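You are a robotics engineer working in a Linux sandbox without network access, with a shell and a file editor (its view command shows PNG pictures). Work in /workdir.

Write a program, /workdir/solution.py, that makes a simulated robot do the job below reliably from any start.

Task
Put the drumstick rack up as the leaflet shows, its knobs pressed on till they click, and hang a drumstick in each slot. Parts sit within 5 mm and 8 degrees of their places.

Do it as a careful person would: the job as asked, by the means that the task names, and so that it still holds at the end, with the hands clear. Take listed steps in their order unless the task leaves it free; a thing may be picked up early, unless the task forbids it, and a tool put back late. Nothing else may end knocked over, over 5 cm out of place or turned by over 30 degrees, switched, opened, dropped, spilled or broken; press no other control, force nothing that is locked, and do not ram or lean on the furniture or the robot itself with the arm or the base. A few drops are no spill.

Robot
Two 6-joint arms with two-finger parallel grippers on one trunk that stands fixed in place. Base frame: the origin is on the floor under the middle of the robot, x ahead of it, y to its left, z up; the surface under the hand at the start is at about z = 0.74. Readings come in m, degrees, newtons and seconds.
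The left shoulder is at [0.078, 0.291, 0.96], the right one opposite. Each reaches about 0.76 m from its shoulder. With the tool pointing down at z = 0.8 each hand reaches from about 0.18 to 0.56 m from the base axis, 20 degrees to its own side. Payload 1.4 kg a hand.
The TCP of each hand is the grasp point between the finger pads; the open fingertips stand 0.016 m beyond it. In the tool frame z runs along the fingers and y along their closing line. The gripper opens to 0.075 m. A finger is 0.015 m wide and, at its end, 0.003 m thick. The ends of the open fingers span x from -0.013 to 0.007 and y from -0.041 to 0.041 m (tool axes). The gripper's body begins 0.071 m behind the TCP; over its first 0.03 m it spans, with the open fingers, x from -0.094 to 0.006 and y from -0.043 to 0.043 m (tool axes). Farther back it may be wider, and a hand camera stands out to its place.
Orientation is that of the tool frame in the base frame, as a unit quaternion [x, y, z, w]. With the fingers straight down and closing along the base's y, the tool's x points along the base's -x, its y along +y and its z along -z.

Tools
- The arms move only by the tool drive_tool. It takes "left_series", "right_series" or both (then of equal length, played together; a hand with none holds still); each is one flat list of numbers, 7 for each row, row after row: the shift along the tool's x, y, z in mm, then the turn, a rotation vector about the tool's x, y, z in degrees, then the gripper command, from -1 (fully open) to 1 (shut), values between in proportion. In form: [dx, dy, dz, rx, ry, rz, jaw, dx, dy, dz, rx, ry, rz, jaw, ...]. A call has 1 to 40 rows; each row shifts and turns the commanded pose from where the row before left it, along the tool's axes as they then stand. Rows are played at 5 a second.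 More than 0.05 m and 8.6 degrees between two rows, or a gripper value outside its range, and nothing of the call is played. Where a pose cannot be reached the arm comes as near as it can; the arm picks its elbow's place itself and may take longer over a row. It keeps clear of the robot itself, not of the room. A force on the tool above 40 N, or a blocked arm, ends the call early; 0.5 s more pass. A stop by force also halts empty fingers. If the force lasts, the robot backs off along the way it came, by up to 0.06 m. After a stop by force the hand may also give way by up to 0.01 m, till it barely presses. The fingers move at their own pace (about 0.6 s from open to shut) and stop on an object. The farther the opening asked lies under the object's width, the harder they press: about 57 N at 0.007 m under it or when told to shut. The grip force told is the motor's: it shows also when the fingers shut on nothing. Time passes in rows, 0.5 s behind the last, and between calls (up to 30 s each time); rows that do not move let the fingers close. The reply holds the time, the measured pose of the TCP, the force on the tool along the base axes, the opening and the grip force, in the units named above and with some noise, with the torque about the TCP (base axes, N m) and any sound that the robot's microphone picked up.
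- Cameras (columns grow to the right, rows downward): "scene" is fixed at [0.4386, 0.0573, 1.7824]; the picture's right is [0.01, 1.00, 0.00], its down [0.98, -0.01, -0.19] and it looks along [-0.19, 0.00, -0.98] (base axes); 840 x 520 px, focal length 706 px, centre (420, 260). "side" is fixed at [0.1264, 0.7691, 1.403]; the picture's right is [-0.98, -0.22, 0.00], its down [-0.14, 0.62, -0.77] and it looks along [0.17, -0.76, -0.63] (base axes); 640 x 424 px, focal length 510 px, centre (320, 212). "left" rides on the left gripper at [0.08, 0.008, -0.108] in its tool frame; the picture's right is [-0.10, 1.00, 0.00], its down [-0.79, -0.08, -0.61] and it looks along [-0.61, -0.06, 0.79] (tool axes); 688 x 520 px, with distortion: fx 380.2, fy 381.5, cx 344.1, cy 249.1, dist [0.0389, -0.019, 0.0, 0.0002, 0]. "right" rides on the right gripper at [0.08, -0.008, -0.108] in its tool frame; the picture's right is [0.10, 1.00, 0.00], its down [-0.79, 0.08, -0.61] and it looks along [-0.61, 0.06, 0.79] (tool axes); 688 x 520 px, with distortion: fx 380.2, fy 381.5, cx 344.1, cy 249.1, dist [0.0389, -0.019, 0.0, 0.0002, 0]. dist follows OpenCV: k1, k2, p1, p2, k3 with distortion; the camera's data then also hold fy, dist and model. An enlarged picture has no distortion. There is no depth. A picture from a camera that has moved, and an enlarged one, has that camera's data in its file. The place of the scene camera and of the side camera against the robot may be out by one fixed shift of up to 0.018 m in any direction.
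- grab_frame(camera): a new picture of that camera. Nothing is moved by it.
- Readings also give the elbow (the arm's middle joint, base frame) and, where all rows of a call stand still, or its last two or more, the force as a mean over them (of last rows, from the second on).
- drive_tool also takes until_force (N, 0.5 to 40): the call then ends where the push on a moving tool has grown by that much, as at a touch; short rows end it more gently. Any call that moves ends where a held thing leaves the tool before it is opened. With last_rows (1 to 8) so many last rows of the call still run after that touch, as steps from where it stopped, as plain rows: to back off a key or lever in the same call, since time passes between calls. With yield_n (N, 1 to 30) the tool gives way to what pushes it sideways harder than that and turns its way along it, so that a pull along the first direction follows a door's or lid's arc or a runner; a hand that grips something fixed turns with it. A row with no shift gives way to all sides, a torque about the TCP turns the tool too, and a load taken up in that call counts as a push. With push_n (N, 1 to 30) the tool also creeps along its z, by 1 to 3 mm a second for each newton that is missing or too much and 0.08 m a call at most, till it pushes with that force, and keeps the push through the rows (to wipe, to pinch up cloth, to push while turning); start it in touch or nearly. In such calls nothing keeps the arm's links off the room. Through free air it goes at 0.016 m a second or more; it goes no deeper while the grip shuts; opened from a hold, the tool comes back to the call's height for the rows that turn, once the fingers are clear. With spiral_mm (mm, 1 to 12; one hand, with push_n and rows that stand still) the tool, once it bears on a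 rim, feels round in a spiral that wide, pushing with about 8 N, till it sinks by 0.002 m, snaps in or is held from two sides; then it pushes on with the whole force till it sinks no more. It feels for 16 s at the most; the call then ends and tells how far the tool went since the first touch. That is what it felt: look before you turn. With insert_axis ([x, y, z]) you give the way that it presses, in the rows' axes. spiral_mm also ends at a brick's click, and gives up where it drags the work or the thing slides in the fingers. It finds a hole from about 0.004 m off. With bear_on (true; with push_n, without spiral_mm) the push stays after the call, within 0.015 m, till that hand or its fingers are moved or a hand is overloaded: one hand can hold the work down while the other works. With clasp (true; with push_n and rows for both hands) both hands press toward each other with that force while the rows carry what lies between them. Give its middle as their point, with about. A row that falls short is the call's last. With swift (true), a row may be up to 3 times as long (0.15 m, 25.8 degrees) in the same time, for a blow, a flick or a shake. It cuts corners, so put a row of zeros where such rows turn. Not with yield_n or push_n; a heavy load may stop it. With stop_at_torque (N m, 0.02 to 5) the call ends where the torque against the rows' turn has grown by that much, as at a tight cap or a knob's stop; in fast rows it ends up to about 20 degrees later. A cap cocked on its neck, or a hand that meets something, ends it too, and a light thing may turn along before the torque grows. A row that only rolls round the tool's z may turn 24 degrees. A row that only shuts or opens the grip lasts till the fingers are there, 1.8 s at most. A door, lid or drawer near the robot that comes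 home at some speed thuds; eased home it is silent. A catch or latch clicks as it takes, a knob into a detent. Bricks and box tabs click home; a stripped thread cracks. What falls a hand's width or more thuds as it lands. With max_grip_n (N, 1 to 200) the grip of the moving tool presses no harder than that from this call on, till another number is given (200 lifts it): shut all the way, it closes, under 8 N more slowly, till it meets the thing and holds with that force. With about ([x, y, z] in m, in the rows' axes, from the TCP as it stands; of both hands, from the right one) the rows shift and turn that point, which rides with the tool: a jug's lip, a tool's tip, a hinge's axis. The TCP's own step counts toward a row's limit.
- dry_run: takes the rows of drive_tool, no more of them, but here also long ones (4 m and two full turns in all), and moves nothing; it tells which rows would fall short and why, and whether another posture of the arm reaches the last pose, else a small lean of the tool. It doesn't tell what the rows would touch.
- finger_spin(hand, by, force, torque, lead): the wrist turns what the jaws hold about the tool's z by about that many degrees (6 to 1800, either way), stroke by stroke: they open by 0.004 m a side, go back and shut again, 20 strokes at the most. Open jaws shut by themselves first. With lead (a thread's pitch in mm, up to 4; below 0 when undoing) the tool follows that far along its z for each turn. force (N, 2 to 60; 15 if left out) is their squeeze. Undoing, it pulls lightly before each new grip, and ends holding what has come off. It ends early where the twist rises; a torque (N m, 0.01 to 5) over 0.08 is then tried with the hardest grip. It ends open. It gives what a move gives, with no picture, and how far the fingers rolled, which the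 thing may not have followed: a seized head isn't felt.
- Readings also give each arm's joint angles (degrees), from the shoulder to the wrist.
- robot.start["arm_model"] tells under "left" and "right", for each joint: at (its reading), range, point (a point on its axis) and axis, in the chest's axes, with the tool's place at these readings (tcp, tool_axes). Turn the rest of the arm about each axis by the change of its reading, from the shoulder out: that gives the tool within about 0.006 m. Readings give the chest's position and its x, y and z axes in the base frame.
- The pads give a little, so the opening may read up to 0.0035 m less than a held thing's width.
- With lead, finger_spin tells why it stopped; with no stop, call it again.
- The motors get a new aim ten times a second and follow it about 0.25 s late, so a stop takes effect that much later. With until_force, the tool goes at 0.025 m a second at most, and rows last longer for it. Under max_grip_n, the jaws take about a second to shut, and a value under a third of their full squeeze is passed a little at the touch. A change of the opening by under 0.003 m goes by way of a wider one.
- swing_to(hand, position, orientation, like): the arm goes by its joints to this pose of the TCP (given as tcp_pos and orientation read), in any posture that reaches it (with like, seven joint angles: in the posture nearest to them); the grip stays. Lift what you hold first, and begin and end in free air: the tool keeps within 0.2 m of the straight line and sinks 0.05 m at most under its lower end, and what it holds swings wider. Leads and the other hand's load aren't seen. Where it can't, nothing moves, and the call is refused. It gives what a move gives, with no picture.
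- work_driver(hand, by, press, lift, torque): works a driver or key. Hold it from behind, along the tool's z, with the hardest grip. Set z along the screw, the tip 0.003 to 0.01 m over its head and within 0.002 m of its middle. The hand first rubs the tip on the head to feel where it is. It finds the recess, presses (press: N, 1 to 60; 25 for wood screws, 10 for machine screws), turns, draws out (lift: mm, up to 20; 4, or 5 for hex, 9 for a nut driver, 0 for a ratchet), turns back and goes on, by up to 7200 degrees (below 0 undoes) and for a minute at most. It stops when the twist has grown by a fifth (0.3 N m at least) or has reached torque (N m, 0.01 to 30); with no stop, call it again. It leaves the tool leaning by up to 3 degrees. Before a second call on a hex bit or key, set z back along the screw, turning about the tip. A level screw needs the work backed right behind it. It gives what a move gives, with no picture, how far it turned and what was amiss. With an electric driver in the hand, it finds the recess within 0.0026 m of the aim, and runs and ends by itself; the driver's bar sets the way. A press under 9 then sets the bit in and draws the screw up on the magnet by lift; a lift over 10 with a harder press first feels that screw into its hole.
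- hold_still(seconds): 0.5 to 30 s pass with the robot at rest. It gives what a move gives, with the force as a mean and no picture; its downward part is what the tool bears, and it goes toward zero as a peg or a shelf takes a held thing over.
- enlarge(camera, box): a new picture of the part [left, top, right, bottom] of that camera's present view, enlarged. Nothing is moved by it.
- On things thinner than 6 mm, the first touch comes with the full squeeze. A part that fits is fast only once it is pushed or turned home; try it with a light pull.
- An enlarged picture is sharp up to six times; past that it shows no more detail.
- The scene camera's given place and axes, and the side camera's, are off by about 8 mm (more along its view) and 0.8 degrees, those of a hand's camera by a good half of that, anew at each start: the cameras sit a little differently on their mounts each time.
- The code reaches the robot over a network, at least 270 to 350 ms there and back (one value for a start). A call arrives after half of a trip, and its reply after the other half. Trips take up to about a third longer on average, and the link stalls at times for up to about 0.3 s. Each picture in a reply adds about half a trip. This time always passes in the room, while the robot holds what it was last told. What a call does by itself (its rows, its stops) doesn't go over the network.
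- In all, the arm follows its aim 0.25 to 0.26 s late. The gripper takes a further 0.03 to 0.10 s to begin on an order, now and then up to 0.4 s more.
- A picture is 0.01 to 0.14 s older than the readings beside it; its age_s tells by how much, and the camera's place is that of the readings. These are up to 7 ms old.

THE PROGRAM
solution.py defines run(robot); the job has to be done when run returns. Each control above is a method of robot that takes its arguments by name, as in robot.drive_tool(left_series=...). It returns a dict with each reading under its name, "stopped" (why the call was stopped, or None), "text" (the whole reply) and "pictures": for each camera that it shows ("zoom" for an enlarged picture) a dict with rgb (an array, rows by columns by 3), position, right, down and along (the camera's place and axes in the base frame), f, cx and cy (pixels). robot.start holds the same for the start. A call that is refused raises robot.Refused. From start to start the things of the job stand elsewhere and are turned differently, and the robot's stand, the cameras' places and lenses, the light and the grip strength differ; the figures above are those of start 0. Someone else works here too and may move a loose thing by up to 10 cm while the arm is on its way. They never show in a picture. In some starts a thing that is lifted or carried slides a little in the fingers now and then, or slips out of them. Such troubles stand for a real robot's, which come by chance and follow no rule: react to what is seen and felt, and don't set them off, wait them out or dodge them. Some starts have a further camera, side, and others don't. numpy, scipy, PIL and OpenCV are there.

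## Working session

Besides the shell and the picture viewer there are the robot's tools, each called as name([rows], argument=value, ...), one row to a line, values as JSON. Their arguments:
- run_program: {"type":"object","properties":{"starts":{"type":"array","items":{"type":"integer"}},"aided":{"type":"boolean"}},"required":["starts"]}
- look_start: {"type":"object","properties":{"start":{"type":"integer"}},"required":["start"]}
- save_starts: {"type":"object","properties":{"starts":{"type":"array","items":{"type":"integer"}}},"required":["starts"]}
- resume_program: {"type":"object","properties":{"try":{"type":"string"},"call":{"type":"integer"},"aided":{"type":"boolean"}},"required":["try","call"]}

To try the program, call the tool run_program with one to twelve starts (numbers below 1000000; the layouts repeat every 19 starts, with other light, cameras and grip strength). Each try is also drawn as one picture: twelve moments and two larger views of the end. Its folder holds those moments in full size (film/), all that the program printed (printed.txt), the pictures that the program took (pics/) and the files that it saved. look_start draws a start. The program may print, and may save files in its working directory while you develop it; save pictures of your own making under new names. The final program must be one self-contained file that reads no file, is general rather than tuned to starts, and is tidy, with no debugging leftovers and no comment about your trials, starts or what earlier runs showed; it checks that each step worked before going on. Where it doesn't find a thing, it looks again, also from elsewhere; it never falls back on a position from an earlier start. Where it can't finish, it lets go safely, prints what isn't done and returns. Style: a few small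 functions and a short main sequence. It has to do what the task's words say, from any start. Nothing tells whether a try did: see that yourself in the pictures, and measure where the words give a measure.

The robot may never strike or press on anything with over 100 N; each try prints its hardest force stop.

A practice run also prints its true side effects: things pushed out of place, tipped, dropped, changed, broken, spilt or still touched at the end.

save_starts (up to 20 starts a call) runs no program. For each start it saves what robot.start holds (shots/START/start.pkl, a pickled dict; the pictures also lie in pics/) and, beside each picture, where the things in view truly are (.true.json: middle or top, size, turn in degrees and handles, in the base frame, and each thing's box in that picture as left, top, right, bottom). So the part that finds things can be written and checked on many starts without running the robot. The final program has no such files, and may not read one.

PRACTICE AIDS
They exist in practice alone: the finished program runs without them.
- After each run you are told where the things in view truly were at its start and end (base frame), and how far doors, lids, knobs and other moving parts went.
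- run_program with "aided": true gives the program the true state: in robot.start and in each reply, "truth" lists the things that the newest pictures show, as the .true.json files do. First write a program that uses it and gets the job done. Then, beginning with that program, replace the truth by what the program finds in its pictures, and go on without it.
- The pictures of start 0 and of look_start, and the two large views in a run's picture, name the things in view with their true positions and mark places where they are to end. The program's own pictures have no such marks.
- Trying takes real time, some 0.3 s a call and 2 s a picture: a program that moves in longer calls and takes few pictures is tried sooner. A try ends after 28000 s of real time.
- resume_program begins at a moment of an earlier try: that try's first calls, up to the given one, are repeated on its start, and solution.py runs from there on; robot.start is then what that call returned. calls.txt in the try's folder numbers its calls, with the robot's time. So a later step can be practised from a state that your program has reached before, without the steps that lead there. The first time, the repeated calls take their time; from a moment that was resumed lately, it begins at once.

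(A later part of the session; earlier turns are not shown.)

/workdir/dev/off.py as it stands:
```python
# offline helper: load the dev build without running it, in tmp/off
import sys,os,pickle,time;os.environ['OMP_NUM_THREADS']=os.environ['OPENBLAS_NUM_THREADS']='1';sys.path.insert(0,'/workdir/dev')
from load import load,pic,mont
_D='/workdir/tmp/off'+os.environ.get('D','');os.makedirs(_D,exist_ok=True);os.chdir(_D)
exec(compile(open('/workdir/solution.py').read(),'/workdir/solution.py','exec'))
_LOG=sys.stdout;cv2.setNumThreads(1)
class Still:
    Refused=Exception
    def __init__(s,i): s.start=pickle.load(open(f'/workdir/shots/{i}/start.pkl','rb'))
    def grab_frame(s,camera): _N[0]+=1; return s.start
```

run_program(starts=[201,202,203,204,205,206,207,208,209,210], aided=false)

```text
start 201: the program ran to its end; ended at 1073 s after 451 calls; force stops 0; side effects: none; picture: runs/021_start201/film.png
truly, at the start (base frame, m): rack post middle [0.42, -0.11, 0.77], turned -90.0 degrees; rack post middle [0.42, -0.175, 0.77], turned -90.0 degrees; slotted bar middle [0.275, 0.12, 0.766], turned -90.0 degrees; chicken drumstick middle [0.273, 0.449, 0.775], turned 3.0 degrees; chicken drumstick middle [0.324, 0.411, 0.775], turned 176.0 degrees; chicken drumstick middle [0.372, 0.449, 0.775], turned 2.0 degrees; chicken drumstick middle [0.414, 0.411, 0.775], turned -175.0 degrees; chicken drumstick middle [0.468, 0.449, 0.775], turned -2.0 degrees; post knob middle [0.472, -0.227, 0.764], turned 55.0 degrees; post knob middle [0.393, -0.277, 0.764], turned -36.0 degrees; steel chicken tray middle [0.37, 0.43, 0.761], turned -90.0 degrees; long yellow board middle [0.37, 0.14, 0.755], turned -90.0 degrees; drip pan middle [0.42, 0.12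, 0.771], turned -90.0 degrees; drumstick rack leaflet middle [0.632, 0.022, 0.873], turned -90.0 degrees
truly, at the end (base frame, m): rack post middle [0.42, -0.029, 0.838], turned -2.0 degrees; rack post middle [0.42, 0.271, 0.838], turned -19.0 degrees; slotted bar middle [0.421, 0.12, 0.902], turned -90.0 degrees; chicken drumstick middle [0.42, 0.066, 0.859], turned -90.0 degrees; chicken drumstick middle [0.421, 0.014, 0.859], turned 90.0 degrees; chicken drumstick middle [0.421, 0.12, 0.859], turned 90.0 degrees; chicken drumstick middle [0.42, 0.174, 0.859], turned 91.0 degrees; chicken drumstick middle [0.421, 0.225, 0.859], turned 91.0 degrees; post knob middle [0.42, 0.271, 0.917], turned 35.0 degrees; post knob middle [0.42, -0.029, 0.917], turned -73.0 degrees; steel chicken tray middle [0.37, 0.43, 0.761], turned -90.0 degrees; long yellow board middle [0.37, 0.14, 0.755], turned -90.0 degrees; drip pan middle [0.42, 0.12, 0.771], turned -90.0 degrees
Setback: something is in the hand's way

start 202: the program ran to its end; ended at 1833 s after 553 calls; force stops 0; side effects: none; picture: runs/021_start202/film.png
truly, at the start (base frame, m): rack post middle [0.42, -0.161, 0.77], turned -90.0 degrees; rack post middle [0.42, -0.226, 0.77], turned -90.0 degrees; slotted bar middle [0.275, 0.07, 0.766], turned -90.0 degrees; chicken drumstick middle [0.273, 0.399, 0.775], turned 3.0 degrees; chicken drumstick middle [0.324, 0.361, 0.775], turned 176.0 degrees; chicken drumstick middle [0.372, 0.399, 0.775], turned 2.0 degrees; chicken drumstick middle [0.415, 0.361, 0.775], turned -175.0 degrees; chicken drumstick middle [0.468, 0.399, 0.775], turned -2.0 degrees; post knob middle [0.314, -0.324, 0.764], turned -20.0 degrees;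 post knob middle [0.449, -0.259, 0.764], turned 4.0 degrees; steel chicken tray middle [0.37, 0.38, 0.761], turned -90.0 degrees; long yellow board middle [0.37, 0.09, 0.755], turned -90.0 degrees; drip pan middle [0.42, 0.07, 0.771], turned -90.0 degrees; drumstick rack leaflet middle [0.629, 0.055, 0.873], turned -89.0 degrees
truly, at the end (base frame, m): rack post middle [0.42, -0.08, 0.838], turned -16.0 degrees; rack post middle [0.42, 0.22, 0.838], turned 4.0 degrees; slotted bar middle [0.42, 0.07, 0.902], turned -90.0 degrees; chicken drumstick middle [0.42, -0.036, 0.859], turned 91.0 degrees; chicken drumstick middle [0.234, -0.052, 0.768], turned 85.0 degrees; chicken drumstick middle [0.419, 0.016, 0.859], turned 91.0 degrees; chicken drumstick middle [0.419, 0.07, 0.859], turned 90.0 degrees; chicken drumstick middle [0.42, 0.122, 0.859], turned -89.0 degrees; post knob middle [0.42, 0.22, 0.917], turned -82.0 degrees; post knob middle [0.42, -0.081, 0.917], turned -148.0 degrees; steel chicken tray middle [0.37, 0.38, 0.761], turned -90.0 degrees
Setback: the left post did not go into its place
Setback: the drumstick slipped out of the fingers
Setback: no drumstick can be reached
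Setback: no drumstick can be reached
Setback: no drumstick can be reached
Setback: no drumstick can be reached
Setback: no drumstick can be reached
Setback: no drumstick can be reached
Setback: no drumstick can be reached
Setback: no drumstick can be reached
Setback: no drumstick can be reached
Setback: no drumstick can be reached
Not done: the drumstick 5 from the right

start 203: the program ran to its end; ended at 1141 s after 481 calls; force stops 0; side effects: none; picture: runs/021_start203/film.png
truly, at the start (base frame, m): rack post middle [0.42, -0.11, 0.77], turned -90.0 degrees; rack post middle [0.42, -0.175, 0.77], turned -90.0 degrees; slotted bar middle [0.275, 0.12, 0.766], turned -90.0 degrees; chicken drumstick middle [0.273, 0.449, 0.775], turned 3.0 degrees; chicken drumstick middle [0.324, 0.411, 0.775], turned 176.0 degrees; chicken drumstick middle [0.372, 0.449, 0.775], turned 2.0 degrees; chicken drumstick middle [0.414, 0.411, 0.775], turned -175.0 degrees; chicken drumstick middle [0.468, 0.449, 0.775], turned -2.0 degrees; post knob middle [0.261, -0.225, 0.764], turned -36.0 degrees; post knob middle [0.327, -0.006, 0.764], turned 20.0 degrees; steel chicken tray middle [0.37, 0.43, 0.761], turned -90.0 degrees; long yellow board middle [0.37, 0.14, 0.755], turned -90.0 degrees; drip pan middle [0.42, 0.12, 0.771], turned -90.0 degrees; drumstick rack leaflet middle [0.624, 0.128, 0.873], turned -90.0 degrees
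truly, at the end (base frame, m): rack post middle [0.42, 0.27, 0.838], turned 2.0 degrees; rack post middle [0.42, -0.03, 0.838], turned -9.0 degrees; slotted bar middle [0.419, 0.12, 0.902], turned -90.0 degrees; chicken drumstick middle [0.418, 0.067, 0.859], turned -91.0 degrees; chicken drumstick middle [0.418, 0.014, 0.859], turned 89.0 degrees; chicken drumstick middle [0.419, 0.173, 0.859], turned -89.0 degrees; chicken drumstick middle [0.42, 0.226, 0.859], turned 90.0 degrees; chicken drumstick middle [0.418, 0.121, 0.859], turned -91.0 degrees; post knob middle [0.42, -0.031, 0.917], turned -88.0 degrees; post knob middle [0.42, 0.27, 0.917], turned 12.0 degrees; steel chicken tray middle [0.37, 0.43, 0.761], turned -90.0 degrees; long yellow board middle [0.37, 0.14, 0.755], turned -90.0 degrees; drip pan middle [0.42, 0.12, 0.771], turned -90.0 degrees
Setback: the post slipped out of the fingers
Setback: something is in the hand's way

start 204: the program ran to its end; ended at 1002 s after 407 calls; force stops 0; side effects: none; picture: runs/021_start204/film.png
truly, at the start (base frame, m): rack post middle [0.42, -0.211, 0.77], turned -90.0 degrees; rack post middle [0.42, -0.276, 0.77], turned -90.0 degrees; slotted bar middle [0.275, 0.02, 0.766], turned -90.0 degrees; chicken drumstick middle [0.273, 0.349, 0.775], turned 3.0 degrees; chicken drumstick middle [0.324, 0.311, 0.775], turned 176.0 degrees; chicken drumstick middle [0.372, 0.349, 0.775], turned 2.0 degrees; chicken drumstick middle [0.415, 0.311, 0.775], turned -175.0 degrees; chicken drumstick middle [0.468, 0.349, 0.775], turned -2.0 degrees; post knob middle [0.399, -0.349, 0.764], turned -27.0 degrees; post knob middle [0.476, -0.328, 0.764], turned 47.0 degrees;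 long yellow board middle [0.37, 0.04, 0.755], turned -90.0 degrees; drip pan middle [0.42, 0.02, 0.771], turned -90.0 degrees; steel chicken tray middle [0.37, 0.33, 0.761], turned -90.0 degrees; drumstick rack leaflet middle [0.629, 0.011, 0.873], turned -92.0 degrees
truly, at the end (base frame, m): rack post middle [0.42, 0.17, 0.838], turned -1.0 degrees; rack post middle [0.42, -0.13, 0.838], turned -21.0 degrees; slotted bar middle [0.42, 0.02, 0.902], turned -90.0 degrees; chicken drumstick middle [0.42, -0.086, 0.859], turned 91.0 degrees; chicken drumstick middle [0.421, -0.033, 0.859], turned 90.0 degrees; chicken drumstick middle [0.419, 0.02, 0.859], turned 91.0 degrees; chicken drumstick middle [0.421, 0.073, 0.859], turned 91.0 degrees; chicken drumstick middle [0.422, 0.126, 0.859], turned 90.0 degrees; post knob middle [0.421, -0.13, 0.917], turned 154.0 degrees; post knob middle [0.42, 0.17, 0.917], turned 16.0 degrees; steel chicken tray middle [0.37, 0.33, 0.761], turned -90.0 degrees

start 205: the program ran to its end; ended at 1018 s after 403 calls; force stops 0; side effects: none; picture: runs/021_start205/film.png
truly, at the start (base frame, m): rack post middle [0.42, -0.16, 0.77], turned -90.0 degrees; rack post middle [0.42, -0.225, 0.77], turned -90.0 degrees; slotted bar middle [0.275, 0.07, 0.766], turned -90.0 degrees; chicken drumstick middle [0.273, 0.399, 0.775], turned 3.0 degrees; chicken drumstick middle [0.324, 0.361, 0.775], turned 176.0 degrees; chicken drumstick middle [0.372, 0.399, 0.775], turned 2.0 degrees; chicken drumstick middle [0.414, 0.361, 0.775], turned -175.0 degrees; chicken drumstick middle [0.468, 0.399, 0.775], turned -2.0 degrees; post knob middle [0.439, -0.28, 0.764], turned 177.0 degrees; post knob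 middle [0.294, -0.317, 0.764], turned -92.0 degrees; steel chicken tray middle [0.37, 0.38, 0.761], turned -90.0 degrees; long yellow board middle [0.37, 0.09, 0.755], turned -90.0 degrees; drip pan middle [0.42, 0.07, 0.771], turned -90.0 degrees; drumstick rack leaflet middle [0.63, 0.028, 0.873], turned -89.0 degrees
truly, at the end (base frame, m): rack post middle [0.42, -0.08, 0.838], turned -32.0 degrees; rack post middle [0.42, 0.22, 0.838], turned -20.0 degrees; slotted bar middle [0.42, 0.07, 0.902], turned -90.0 degrees; chicken drumstick middle [0.42, 0.07, 0.859], turned 90.0 degrees; chicken drumstick middle [0.419, -0.036, 0.859], turned 90.0 degrees; chicken drumstick middle [0.419, 0.017, 0.859], turned -90.0 degrees; chicken drumstick middle [0.419, 0.123, 0.859], turned 91.0 degrees; chicken drumstick middle [0.42, 0.172, 0.859], turned 90.0 degrees; post knob middle [0.42, -0.08, 0.917], turned 9.0 degrees; post knob middle [0.42, 0.221, 0.917], turned 65.0 degrees; steel chicken tray middle [0.37, 0.38, 0.761], turned -90.0 degrees; long yellow board middle [0.37, 0.09, 0.755], turned -90.0 degrees

start 206: the program ran to its end; ended at 1038 s after 251 calls; force stops 0; side effects: none; picture: runs/021_start206/film.png
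truly, at the start (base frame, m): rack post middle [0.42, -0.11, 0.77], turned -90.0 degrees; rack post middle [0.42, -0.175, 0.77], turned -90.0 degrees; slotted bar middle [0.275, 0.12, 0.766], turned -90.0 degrees; chicken drumstick middle [0.273, 0.449, 0.775], turned 3.0 degrees; chicken drumstick middle [0.324, 0.411, 0.775], turned 176.0 degrees; chicken drumstick middle [0.372, 0.449, 0.775], turned 2.0 degrees; chicken drumstick middle [0.414, 0.411, 0.775], turned -175.0 degrees; chicken drumstick middle [0.468, 0.449, 0.775], turned -2.0 degrees; post knob middle [0.389, -0.279, 0.764], turned -48.0 degrees; post knob middle [0.265, -0.193, 0.764], turned -80.0 degrees; long yellow board middle [0.37, 0.14, 0.755], turned -90.0 degrees; drip pan middle [0.42, 0.12, 0.771], turned -90.0 degrees; steel chicken tray middle [0.37, 0.43, 0.761], turned -90.0 degrees; drumstick rack leaflet middle [0.62, 0.14, 0.873], turned -90.0 degrees
truly, at the end (base frame, m): rack post middle [0.431, -0.059, 0.76], turned -90.0 degrees; rack post middle [0.42, 0.27, 0.838], turned 2.0 degrees; slotted bar middle [0.275, 0.12, 0.766], turned -90.0 degrees; chicken drumstick middle [0.273, 0.449, 0.775], turned 3.0 degrees; chicken drumstick middle [0.324, 0.411, 0.775], turned 176.0 degrees; chicken drumstick middle [0.372, 0.449, 0.775], turned 2.0 degrees; chicken drumstick middle [0.414, 0.411, 0.775], turned -175.0 degrees; chicken drumstick middle [0.468, 0.449, 0.775], turned -2.0 degrees; post knob middle [0.389, -0.279, 0.764], turned -48.0 degrees; post knob middle [0.265, -0.193, 0.764], turned -80.0 degrees; steel chicken tray middle [0.37, 0.43, 0.761], turned -90.0 degrees; long yellow board middle [0.37, 0.14, 0.755], turned -90.0 degrees; drip pan middle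 [0.42, 0.12, 0.771], turned -90.0 degrees
Setback: the post slipped out of the fingers
Setback: no loose post is to be seen
Setback: no loose post is to be seen
Setback: no loose post is to be seen
Setback: no loose post is to be seen
Setback: no loose post is to be seen
Setback: no loose post is to be seen
Setback: no loose post is to be seen
Setback: no loose post is to be seen
Setback: no loose post is to be seen
Not done: the right post
Not done: the bar
Not done: the left knob
Not done: the right knob
Not done: the drumstick 1 from the right
Not done: the drumstick 2 from the right
Not done: the drumstick 3 from the right
Not done: the drumstick 4 from the right
Not done: the drumstick 5 from the right

start 207: the program ran to its end; ended at 914 s after 395 calls; force stops 0; side effects: none; picture: runs/021_start207/film.png
truly, at the start (base frame, m): rack post middle [0.42, -0.21, 0.77], turned -90.0 degrees; rack post middle [0.42, -0.275, 0.77], turned -90.0 degrees; slotted bar middle [0.275, 0.02, 0.766], turned -90.0 degrees; chicken drumstick middle [0.273, 0.349, 0.775], turned 3.0 degrees; chicken drumstick middle [0.324, 0.311, 0.775], turned 176.0 degrees; chicken drumstick middle [0.372, 0.349, 0.775], turned 2.0 degrees; chicken drumstick middle [0.414, 0.311, 0.775], turned -175.0 degrees; chicken drumstick middle [0.468, 0.349, 0.775], turned -2.0 degrees; post knob middle [0.226, -0.165, 0.764], turned -175.0 degrees; post knob middle [0.364, -0.321, 0.764], turned -172.0 degrees; steel chicken tray middle [0.37, 0.33, 0.761], turned -90.0 degrees; long yellow board middle [0.37, 0.04, 0.755], turned -90.0 degrees; drip pan middle [0.42, 0.02, 0.771], turned -90.0 degrees; drumstick rack leaflet middle [0.623, 0.037, 0.873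], turned -89.0 degrees
truly, at the end (base frame, m): rack post middle [0.42, 0.17, 0.838], turned -4.0 degrees; rack post middle [0.42, -0.13, 0.838], turned -18.0 degrees; slotted bar middle [0.42, 0.02, 0.902], turned -90.0 degrees; chicken drumstick middle [0.418, -0.032, 0.859], turned 91.0 degrees; chicken drumstick middle [0.419, -0.086, 0.859], turned 89.0 degrees; chicken drumstick middle [0.42, 0.02, 0.859], turned 90.0 degrees; chicken drumstick middle [0.42, 0.073, 0.859], turned 90.0 degrees; chicken drumstick middle [0.42, 0.126, 0.859], turned 89.0 degrees; post knob middle [0.42, 0.17, 0.917], turned -114.0 degrees; post knob middle [0.42, -0.13, 0.917], turned 117.0 degrees; steel chicken tray middle [0.37, 0.33, 0.761], turned -90.0 degrees

start 208: the program ran to its end; ended at 1019 s after 410 calls; force stops 0; side effects: none; picture: runs/021_start208/film.png
truly, at the start (base frame, m): rack post middle [0.42, -0.211, 0.77], turned -90.0 degrees; rack post middle [0.42, -0.276, 0.77], turned -90.0 degrees; slotted bar middle [0.275, 0.02, 0.766], turned -90.0 degrees; chicken drumstick middle [0.273, 0.349, 0.775], turned 3.0 degrees; chicken drumstick middle [0.324, 0.311, 0.775], turned 176.0 degrees; chicken drumstick middle [0.372, 0.349, 0.775], turned 2.0 degrees; chicken drumstick middle [0.415, 0.311, 0.775], turned -175.0 degrees; chicken drumstick middle [0.468, 0.349, 0.775], turned -2.0 degrees; post knob middle [0.312, -0.272, 0.764], turned -54.0 degrees; post knob middle [0.297, -0.345, 0.764], turned 150.0 degrees; long yellow board middle [0.37, 0.04, 0.755], turned -90.0 degrees; steel chicken tray middle [0.37, 0.33, 0.761], turned -90.0 degrees; drip pan middle [0.42, 0.02, 0.771], turned -90.0 degrees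; drumstick rack leaflet middle [0.626, 0.011, 0.873], turned -90.0 degrees
truly, at the end (base frame, m): rack post middle [0.42, 0.17, 0.838], turned 0.0 degrees; rack post middle [0.42, -0.13, 0.838], turned -23.0 degrees; slotted bar middle [0.421, 0.02, 0.902], turned -90.0 degrees; chicken drumstick middle [0.419, -0.033, 0.859], turned 90.0 degrees; chicken drumstick middle [0.42, -0.085, 0.859], turned 90.0 degrees; chicken drumstick middle [0.42, 0.021, 0.859], turned 91.0 degrees; chicken drumstick middle [0.421, 0.072, 0.859], turned 90.0 degrees; chicken drumstick middle [0.419, 0.126, 0.859], turned 90.0 degrees; post knob middle [0.42, 0.17, 0.917], turned 42.0 degrees; post knob middle [0.42, -0.13, 0.917], turned 57.0 degrees; steel chicken tray middle [0.37, 0.33, 0.761], turned -90.0 degrees

start 209: the program ran to its end; ended at 959 s after 393 calls; force stops 0; side effects: none; picture: runs/021_start209/film.png
truly, at the start (base frame, m): rack post middle [0.42, -0.21, 0.77], turned -90.0 degrees; rack post middle [0.42, -0.275, 0.77], turned -90.0 degrees; slotted bar middle [0.275, 0.02, 0.766], turned -90.0 degrees; chicken drumstick middle [0.273, 0.349, 0.775], turned 3.0 degrees; chicken drumstick middle [0.324, 0.311, 0.775], turned 176.0 degrees; chicken drumstick middle [0.372, 0.349, 0.775], turned 2.0 degrees; chicken drumstick middle [0.414, 0.311, 0.775], turned -175.0 degrees; chicken drumstick middle [0.468, 0.349, 0.775], turned -2.0 degrees; post knob middle [0.333, -0.11, 0.764], turned 165.0 degrees; post knob middle [0.254, -0.278, 0.764], turned -41.0 degrees; long yellow board middle [0.37, 0.04, 0.755], turned -90.0 degrees; drip pan middle [0.42, 0.02, 0.771], turned -90.0 degrees; steel chicken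 tray middle [0.37, 0.33, 0.761], turned -90.0 degrees; drumstick rack leaflet middle [0.624, 0.029, 0.873], turned -91.0 degrees
truly, at the end (base frame, m): rack post middle [0.42, 0.17, 0.838], turned 0.0 degrees; rack post middle [0.42, -0.129, 0.838], turned -25.0 degrees; slotted bar middle [0.421, 0.02, 0.902], turned -90.0 degrees; chicken drumstick middle [0.421, -0.033, 0.859], turned 91.0 degrees; chicken drumstick middle [0.421, -0.086, 0.859], turned 90.0 degrees; chicken drumstick middle [0.421, 0.02, 0.859], turned 91.0 degrees; chicken drumstick middle [0.42, 0.074, 0.859], turned 90.0 degrees; chicken drumstick middle [0.417, 0.126, 0.859], turned -86.0 degrees; post knob middle [0.42, 0.171, 0.917], turned -135.0 degrees; post knob middle [0.42, -0.129, 0.917], turned -170.0 degrees; steel chicken tray middle [0.37, 0.33, 0.761], turned -90.0 degrees

start 210: the program ran to its end; ended at 1086 s after 278 calls; force stops 0; side effects: none; picture: runs/021_start210/film.png
truly, at the start (base frame, m): rack post middle [0.37, -0.16, 0.77], turned -90.0 degrees; rack post middle [0.37, -0.225, 0.77], turned -90.0 degrees; slotted bar middle [0.225, 0.07, 0.766], turned -90.0 degrees; chicken drumstick middle [0.223, 0.399, 0.775], turned 3.0 degrees; chicken drumstick middle [0.274, 0.361, 0.775], turned 176.0 degrees; chicken drumstick middle [0.322, 0.399, 0.775], turned 2.0 degrees; chicken drumstick middle [0.364, 0.361, 0.775], turned -175.0 degrees; chicken drumstick middle [0.418, 0.399, 0.775], turned -2.0 degrees; post knob middle [0.245, -0.303, 0.764], turned -76.0 degrees; post knob middle [0.18, -0.207, 0.764], turned -122.0 degrees; steel chicken tray middle [0.32, 0.38, 0.761], turned -90.0 degrees; drip pan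 middle [0.37, 0.07, 0.771], turned -90.0 degrees; long yellow board middle [0.32, 0.09, 0.755], turned -90.0 degrees; drumstick rack leaflet middle [0.57, 0.09, 0.873], turned -90.0 degrees
truly, at the end (base frame, m): rack post middle [0.369, 0.22, 0.838], turned -1.0 degrees; rack post middle [0.551, -0.266, 0.746], turned 144.0 degrees; slotted bar middle [0.225, 0.07, 0.766], turned -90.0 degrees; chicken drumstick middle [0.223, 0.399, 0.775], turned 3.0 degrees; chicken drumstick middle [0.274, 0.361, 0.775], turned 176.0 degrees; chicken drumstick middle [0.322, 0.399, 0.775], turned 2.0 degrees; chicken drumstick middle [0.364, 0.361, 0.775], turned -175.0 degrees; chicken drumstick middle [0.418, 0.399, 0.775], turned -2.0 degrees; post knob middle [0.245, -0.303, 0.764], turned -76.0 degrees; post knob middle [0.18, -0.207, 0.764], turned -122.0 degrees; steel chicken tray middle [0.32, 0.38, 0.761], turned -90.0 degrees; long yellow board middle [0.32, 0.09, 0.755], turned -90.0 degrees
Setback: something is in the hand's way
Setback: the post slipped out of the fingers
Setback: no loose post is to be seen
Setback: no post can be reached
Setback: no post can be reached
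Setback: no post can be reached
Setback: no post can be reached
Setback: the fingers missed the post
Setback: the fingers missed the post
Setback: the fingers missed the post
Not done: the right post
Not done: the bar
Not done: the left knob
Not done: the right knob
Not done: the drumstick 1 from the right
Not done: the drumstick 2 from the right
Not done: the drumstick 3 from the right
Not done: the drumstick 4 from the right
Not done: the drumstick 5 from the right
```

```bash
cd /workdir && ls runs/021_start206 runs/021_start206/film && ls runs/021_start206/pics | wc -l && for s in 202 206 210 203; do echo == $s; grep -n -i "left the tool\|thud" runs/021_start$s/calls.txt | cut -c1-300 | head; done; head -5 runs/021_start206/calls.txt | cut -c1-400; cat dev/calls.py; cat dev/rec.py
```

```text
runs/021_start206:
calls.txt
film
film.png
pics
printed.txt
solution.py

runs/021_start206/film:
00_0s.png
01_38s.png
02_80s.png
03_126s.png
04_196s.png
05_271s.png
06_418s.png
07_578s.png
08_710s.png
09_810s.png
10_914s.png
11_1038s.png
244
== 202
== 206
== 210
== 203
1 1.5 s drive_tool
2 4.0 s drive_tool
3 7.6 s drive_tool
4 8.0 s grab_frame
5 10.1 s grab_frame
# python dev/calls.py RUN from to : commanded vs measured motion
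exec(open('/workdir/dev/off.py').read())
R=load(sys.argv[1]);lo,hi=map(int,sys.argv[2:4]);P={}
def rd(r,h):
    T=shift(np.array(r[h+'_tcp_pos'])*1000);T[:3,:3]=Rotation.from_quat(r[h+'_orientation']).as_matrix();return T
for name,n,k,r in R:
    if not r or 'left_tcp_pos' not in r: continue
    for h in SIDE:
        T=rd(r,h)
        if lo<=n<=hi and h+'_series' in k:
            C=P[h];rows=np.reshape(k[h+'_series'],(-1,7))
            for x in rows: C=C@nudged(np.eye(4),x[:6])
            print(n,h[0],len(rows),'cmd',twist_between(P[h],C).round(1),'got',twist_between(P[h],T).round(1),'F',r.get(h+'_mean force',r[h+'_wrist_force']),'op %.1f'%(r[h+'_opening']*1e3),{a:b for a,b in k.items() if 'series' not in a},r['stopped'] or '')
        P[h]=T

import pickle as _pickle, time as _time, traceback as _tb, cv2 as _cv2
_LOG=open('log.txt','w',buffering=1); _REC=open('rec.pkl','wb'); _N=[0,0.0]
np.set_printoptions(precision=2,suppress=True,linewidth=170)
_TRUTH={}
_MID={'post':(80,'rack post'),'bar':(4.5,'slotted bar'),'knob':(10,'post knob'),'drumstick':(-53.6,'chicken drumstick'),'pan':(17,'drip pan')}
def log(*a): print('[%d %.0fs]'%tuple(_N),*a,file=_LOG)
def note(kind,**k): _pickle.dump((kind,_N[0],k,None),_REC); _REC.flush()
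def _pack(r):
    r=dict(r); r['pictures']={c:{**p,'rgb':_cv2.imencode('.jpg',p['rgb'][...,::-1],[_cv2.IMWRITE_JPEG_QUALITY,98,_cv2.IMWRITE_JPEG_SAMPLING_FACTOR,_cv2.IMWRITE_JPEG_SAMPLING_FACTOR_444])[1]} for c,p in r.get('pictures',{}).items()}
    return r
class _Rec:
    def __init__(s,robot):
        s._r=robot; s.start=robot.start; s.Refused=robot.Refused; s.spent={}
        _pickle.dump(('start',0,{},_pack(robot.start)),_REC)
    def __getattr__(s,name):
        def call(**k):
            t=_time.time(); _N[0]+=1
            r=getattr(s._r,name)(**k)
            a=s.spent.setdefault(name,[0,0]); a[0]+=1; a[1]=round(a[1]+_time.time()-t,1)
            _N[1]=r.get('time_s',_N[1])
            _pickle.dump((name,_N[0],k,_pack(r)),_REC); _REC.flush()
            extra={a:b for a,b in r.items() if not a.startswith(('left_','right_','chest','left joints','right joints')) and a not in('text','time_s','pictures','truth') and b}
            if r.get('truth'): _TRUTH[_N[0]]=r['truth']
            if extra: log('   reply',name,extra)
            return r
        return call
def _overlay(view,bodies):
    im=np.clip(view.rgb,0,255).astype('u1')
    for b in bodies:
        for s in b.solids:
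            if not (s.colour and s.slack): continue
            P,px,n,d=view.contour(b,s)
            if not len(P): continue
            hit=Outline(view,b,s,np.eye(6),np.zeros((6,6))).pull(0)[2]>.5
            for p,h in zip(px,hit): _cv2.circle(im,tuple(np.int32(p*16)),14,(0,255,0) if h else (0,0,255),-1,_cv2.LINE_AA,4)
    return im
_study=Cell.study; _picture=Cell.picture
def _pic(c,*a,**k):
    v=_picture(c,*a,**k); v.n=_N[0]; return v
def _st(c,*views,**k):
    before={b:b.pose for b in c.arms+c.things}; t=_time.time()
    r=_study(c,*views,**k)
    for v in views:
        im=_overlay(v,c.things+[c.pedestal]); _cv2.putText(im,str(getattr(v,'n',0)),(4,22),0,.8,(255,0,255),2)
        _cv2.imwrite('v%03d.jpg'%getattr(v,'n',0),im[...,::-1])
    log('  study',[v.camera.kind for v in views],' '.join('%s:%.2f'%(b.kind[:4],c.belief.match(b)) for b in c.things if c.belief.match(b)>0),
        ' '.join('%s%s'%(a.hand[0].upper(),(a.point()-before[a][:3,3]).round(1).tolist()) for a in c.arms),'%.1fs'%(_time.time()-t))
    T=[t for v in views for t in _TRUTH.get(getattr(v,'n',0),[])];o=[]
    for b in c.things:
        if b.kind in _MID and c.belief.match(b)>0:
            E=[(b.point(0,0,_MID[b.kind][0])-np.array(t['centre'])*1000,t) for t in T if t['name']==_MID[b.kind][1]]
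            if E:
                e,t=min(E,key=lambda e:norm(e[0]))
                if 2.5<norm(e)<30 or b.parent.kind=='grip': o.append('%s%s'%(b.kind[:4],e.round(1).tolist())+(' yaw %s tilt %s (est %.0f)'%(t['yaw'],t.get('tilt'),angle(b.axis,Z)) if b.parent is not c.level else ''))
    for a in c.arms:
        if a.load: o.append('GRIP %s'%twist_between(shift(Z*a.grasp.depth),a.grip.state).round(1).tolist())
    if o: log('     err',*o)
    return r
Cell.study=_st; Cell.picture=_pic
_run=run;_guide=guide;_install=install
def guide(cell,arm,seat,pose,within):
    try: _guide(cell,arm,seat,pose,within)
    finally: log("guide", pose[:3, 3], twist_between(seat.pose(cell) @ pose, arm.load.pose), "F", arm.force)
def install(cell,seat): save(cell);_install(cell,seat)
def run(robot):
    r=_Rec(robot); t=_time.time()
    try:
        if cell := restore(r): assemble(cell), withdraw(cell), print(open_seats(cell))
        else: _run(r)
    except Exception: log(_tb.format_exc()); print("EXC",_tb.format_exc().splitlines()[-1])
    finally: log('real %.0f s'%(_time.time()-t),r.spent,'cpu %.0f'%_time.process_time())
def save(cell):
    """dev: store the cell so that resume_program can go on from this call"""
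    cell.drive(cell.left,STILL)
    bodies=[];ids={}
    def enc(v):
        if isinstance(v,(Body,Belief,View)):
            if id(v) not in ids:
                ids[id(v)]=len(bodies);bodies.append(None);i=ids[id(v)]
                bodies[i]=(type(v).__name__,{k:enc(x) for k,x in v.__dict__.items() if k not in('solids','hits','rgb','depths','backdrop')})
            return ('@',ids[id(v)])
        if isinstance(v,set): return ('S',[enc(x) for x in v])
        if isinstance(v,list): return ('L',[enc(x) for x in v])
        if isinstance(v,dict): return ('D',[(enc(k),enc(x)) for k,x in v.items()])
        if isinstance(v,Grasp): return ('G',tuple(v))
        return ('V',v)
    top={k:enc(v) for k,v in cell.__dict__.items() if k!='robot'};top['misses']=('V',[])
    _pickle.dump((top,bodies),open('cell_%d.pkl'%round(_N[1]*10),'wb'));log('SAVED call',_N[0])
def restore(robot):
    import glob
    f=sorted(glob.glob('/workdir/runs/*/cell_%d.pkl'%round(robot.start['time_s']*10)))
    if not f: return None
    top,bodies=_pickle.load(open(f[-1],'rb'));objs=[object.__new__(globals()[n]) for n,_ in bodies]
    def dec(e):
        t,v=e
        return objs[v] if t=='@' else {dec(x) for x in v} if t=='S' else Grasp(*v) if t=='G' else [dec(x) for x in v] if t=='L' else {dec(k):dec(x) for k,x in v} if t=='D' else v
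    for o,(n,d) in zip(objs,bodies):
        o.__dict__.update({k:dec(v) for k,v in d.items()})
        if isinstance(o,Body): o.solids=SHAPES.get(o.kind,[])
    cell=object.__new__(Cell);cell.__dict__.update({k:dec(v) for k,v in top.items()});cell.robot=robot
    cell.belief.hits={}
    for a in cell.arms: a.read(robot.start)
    log('restored',f[-1]);return cell
```

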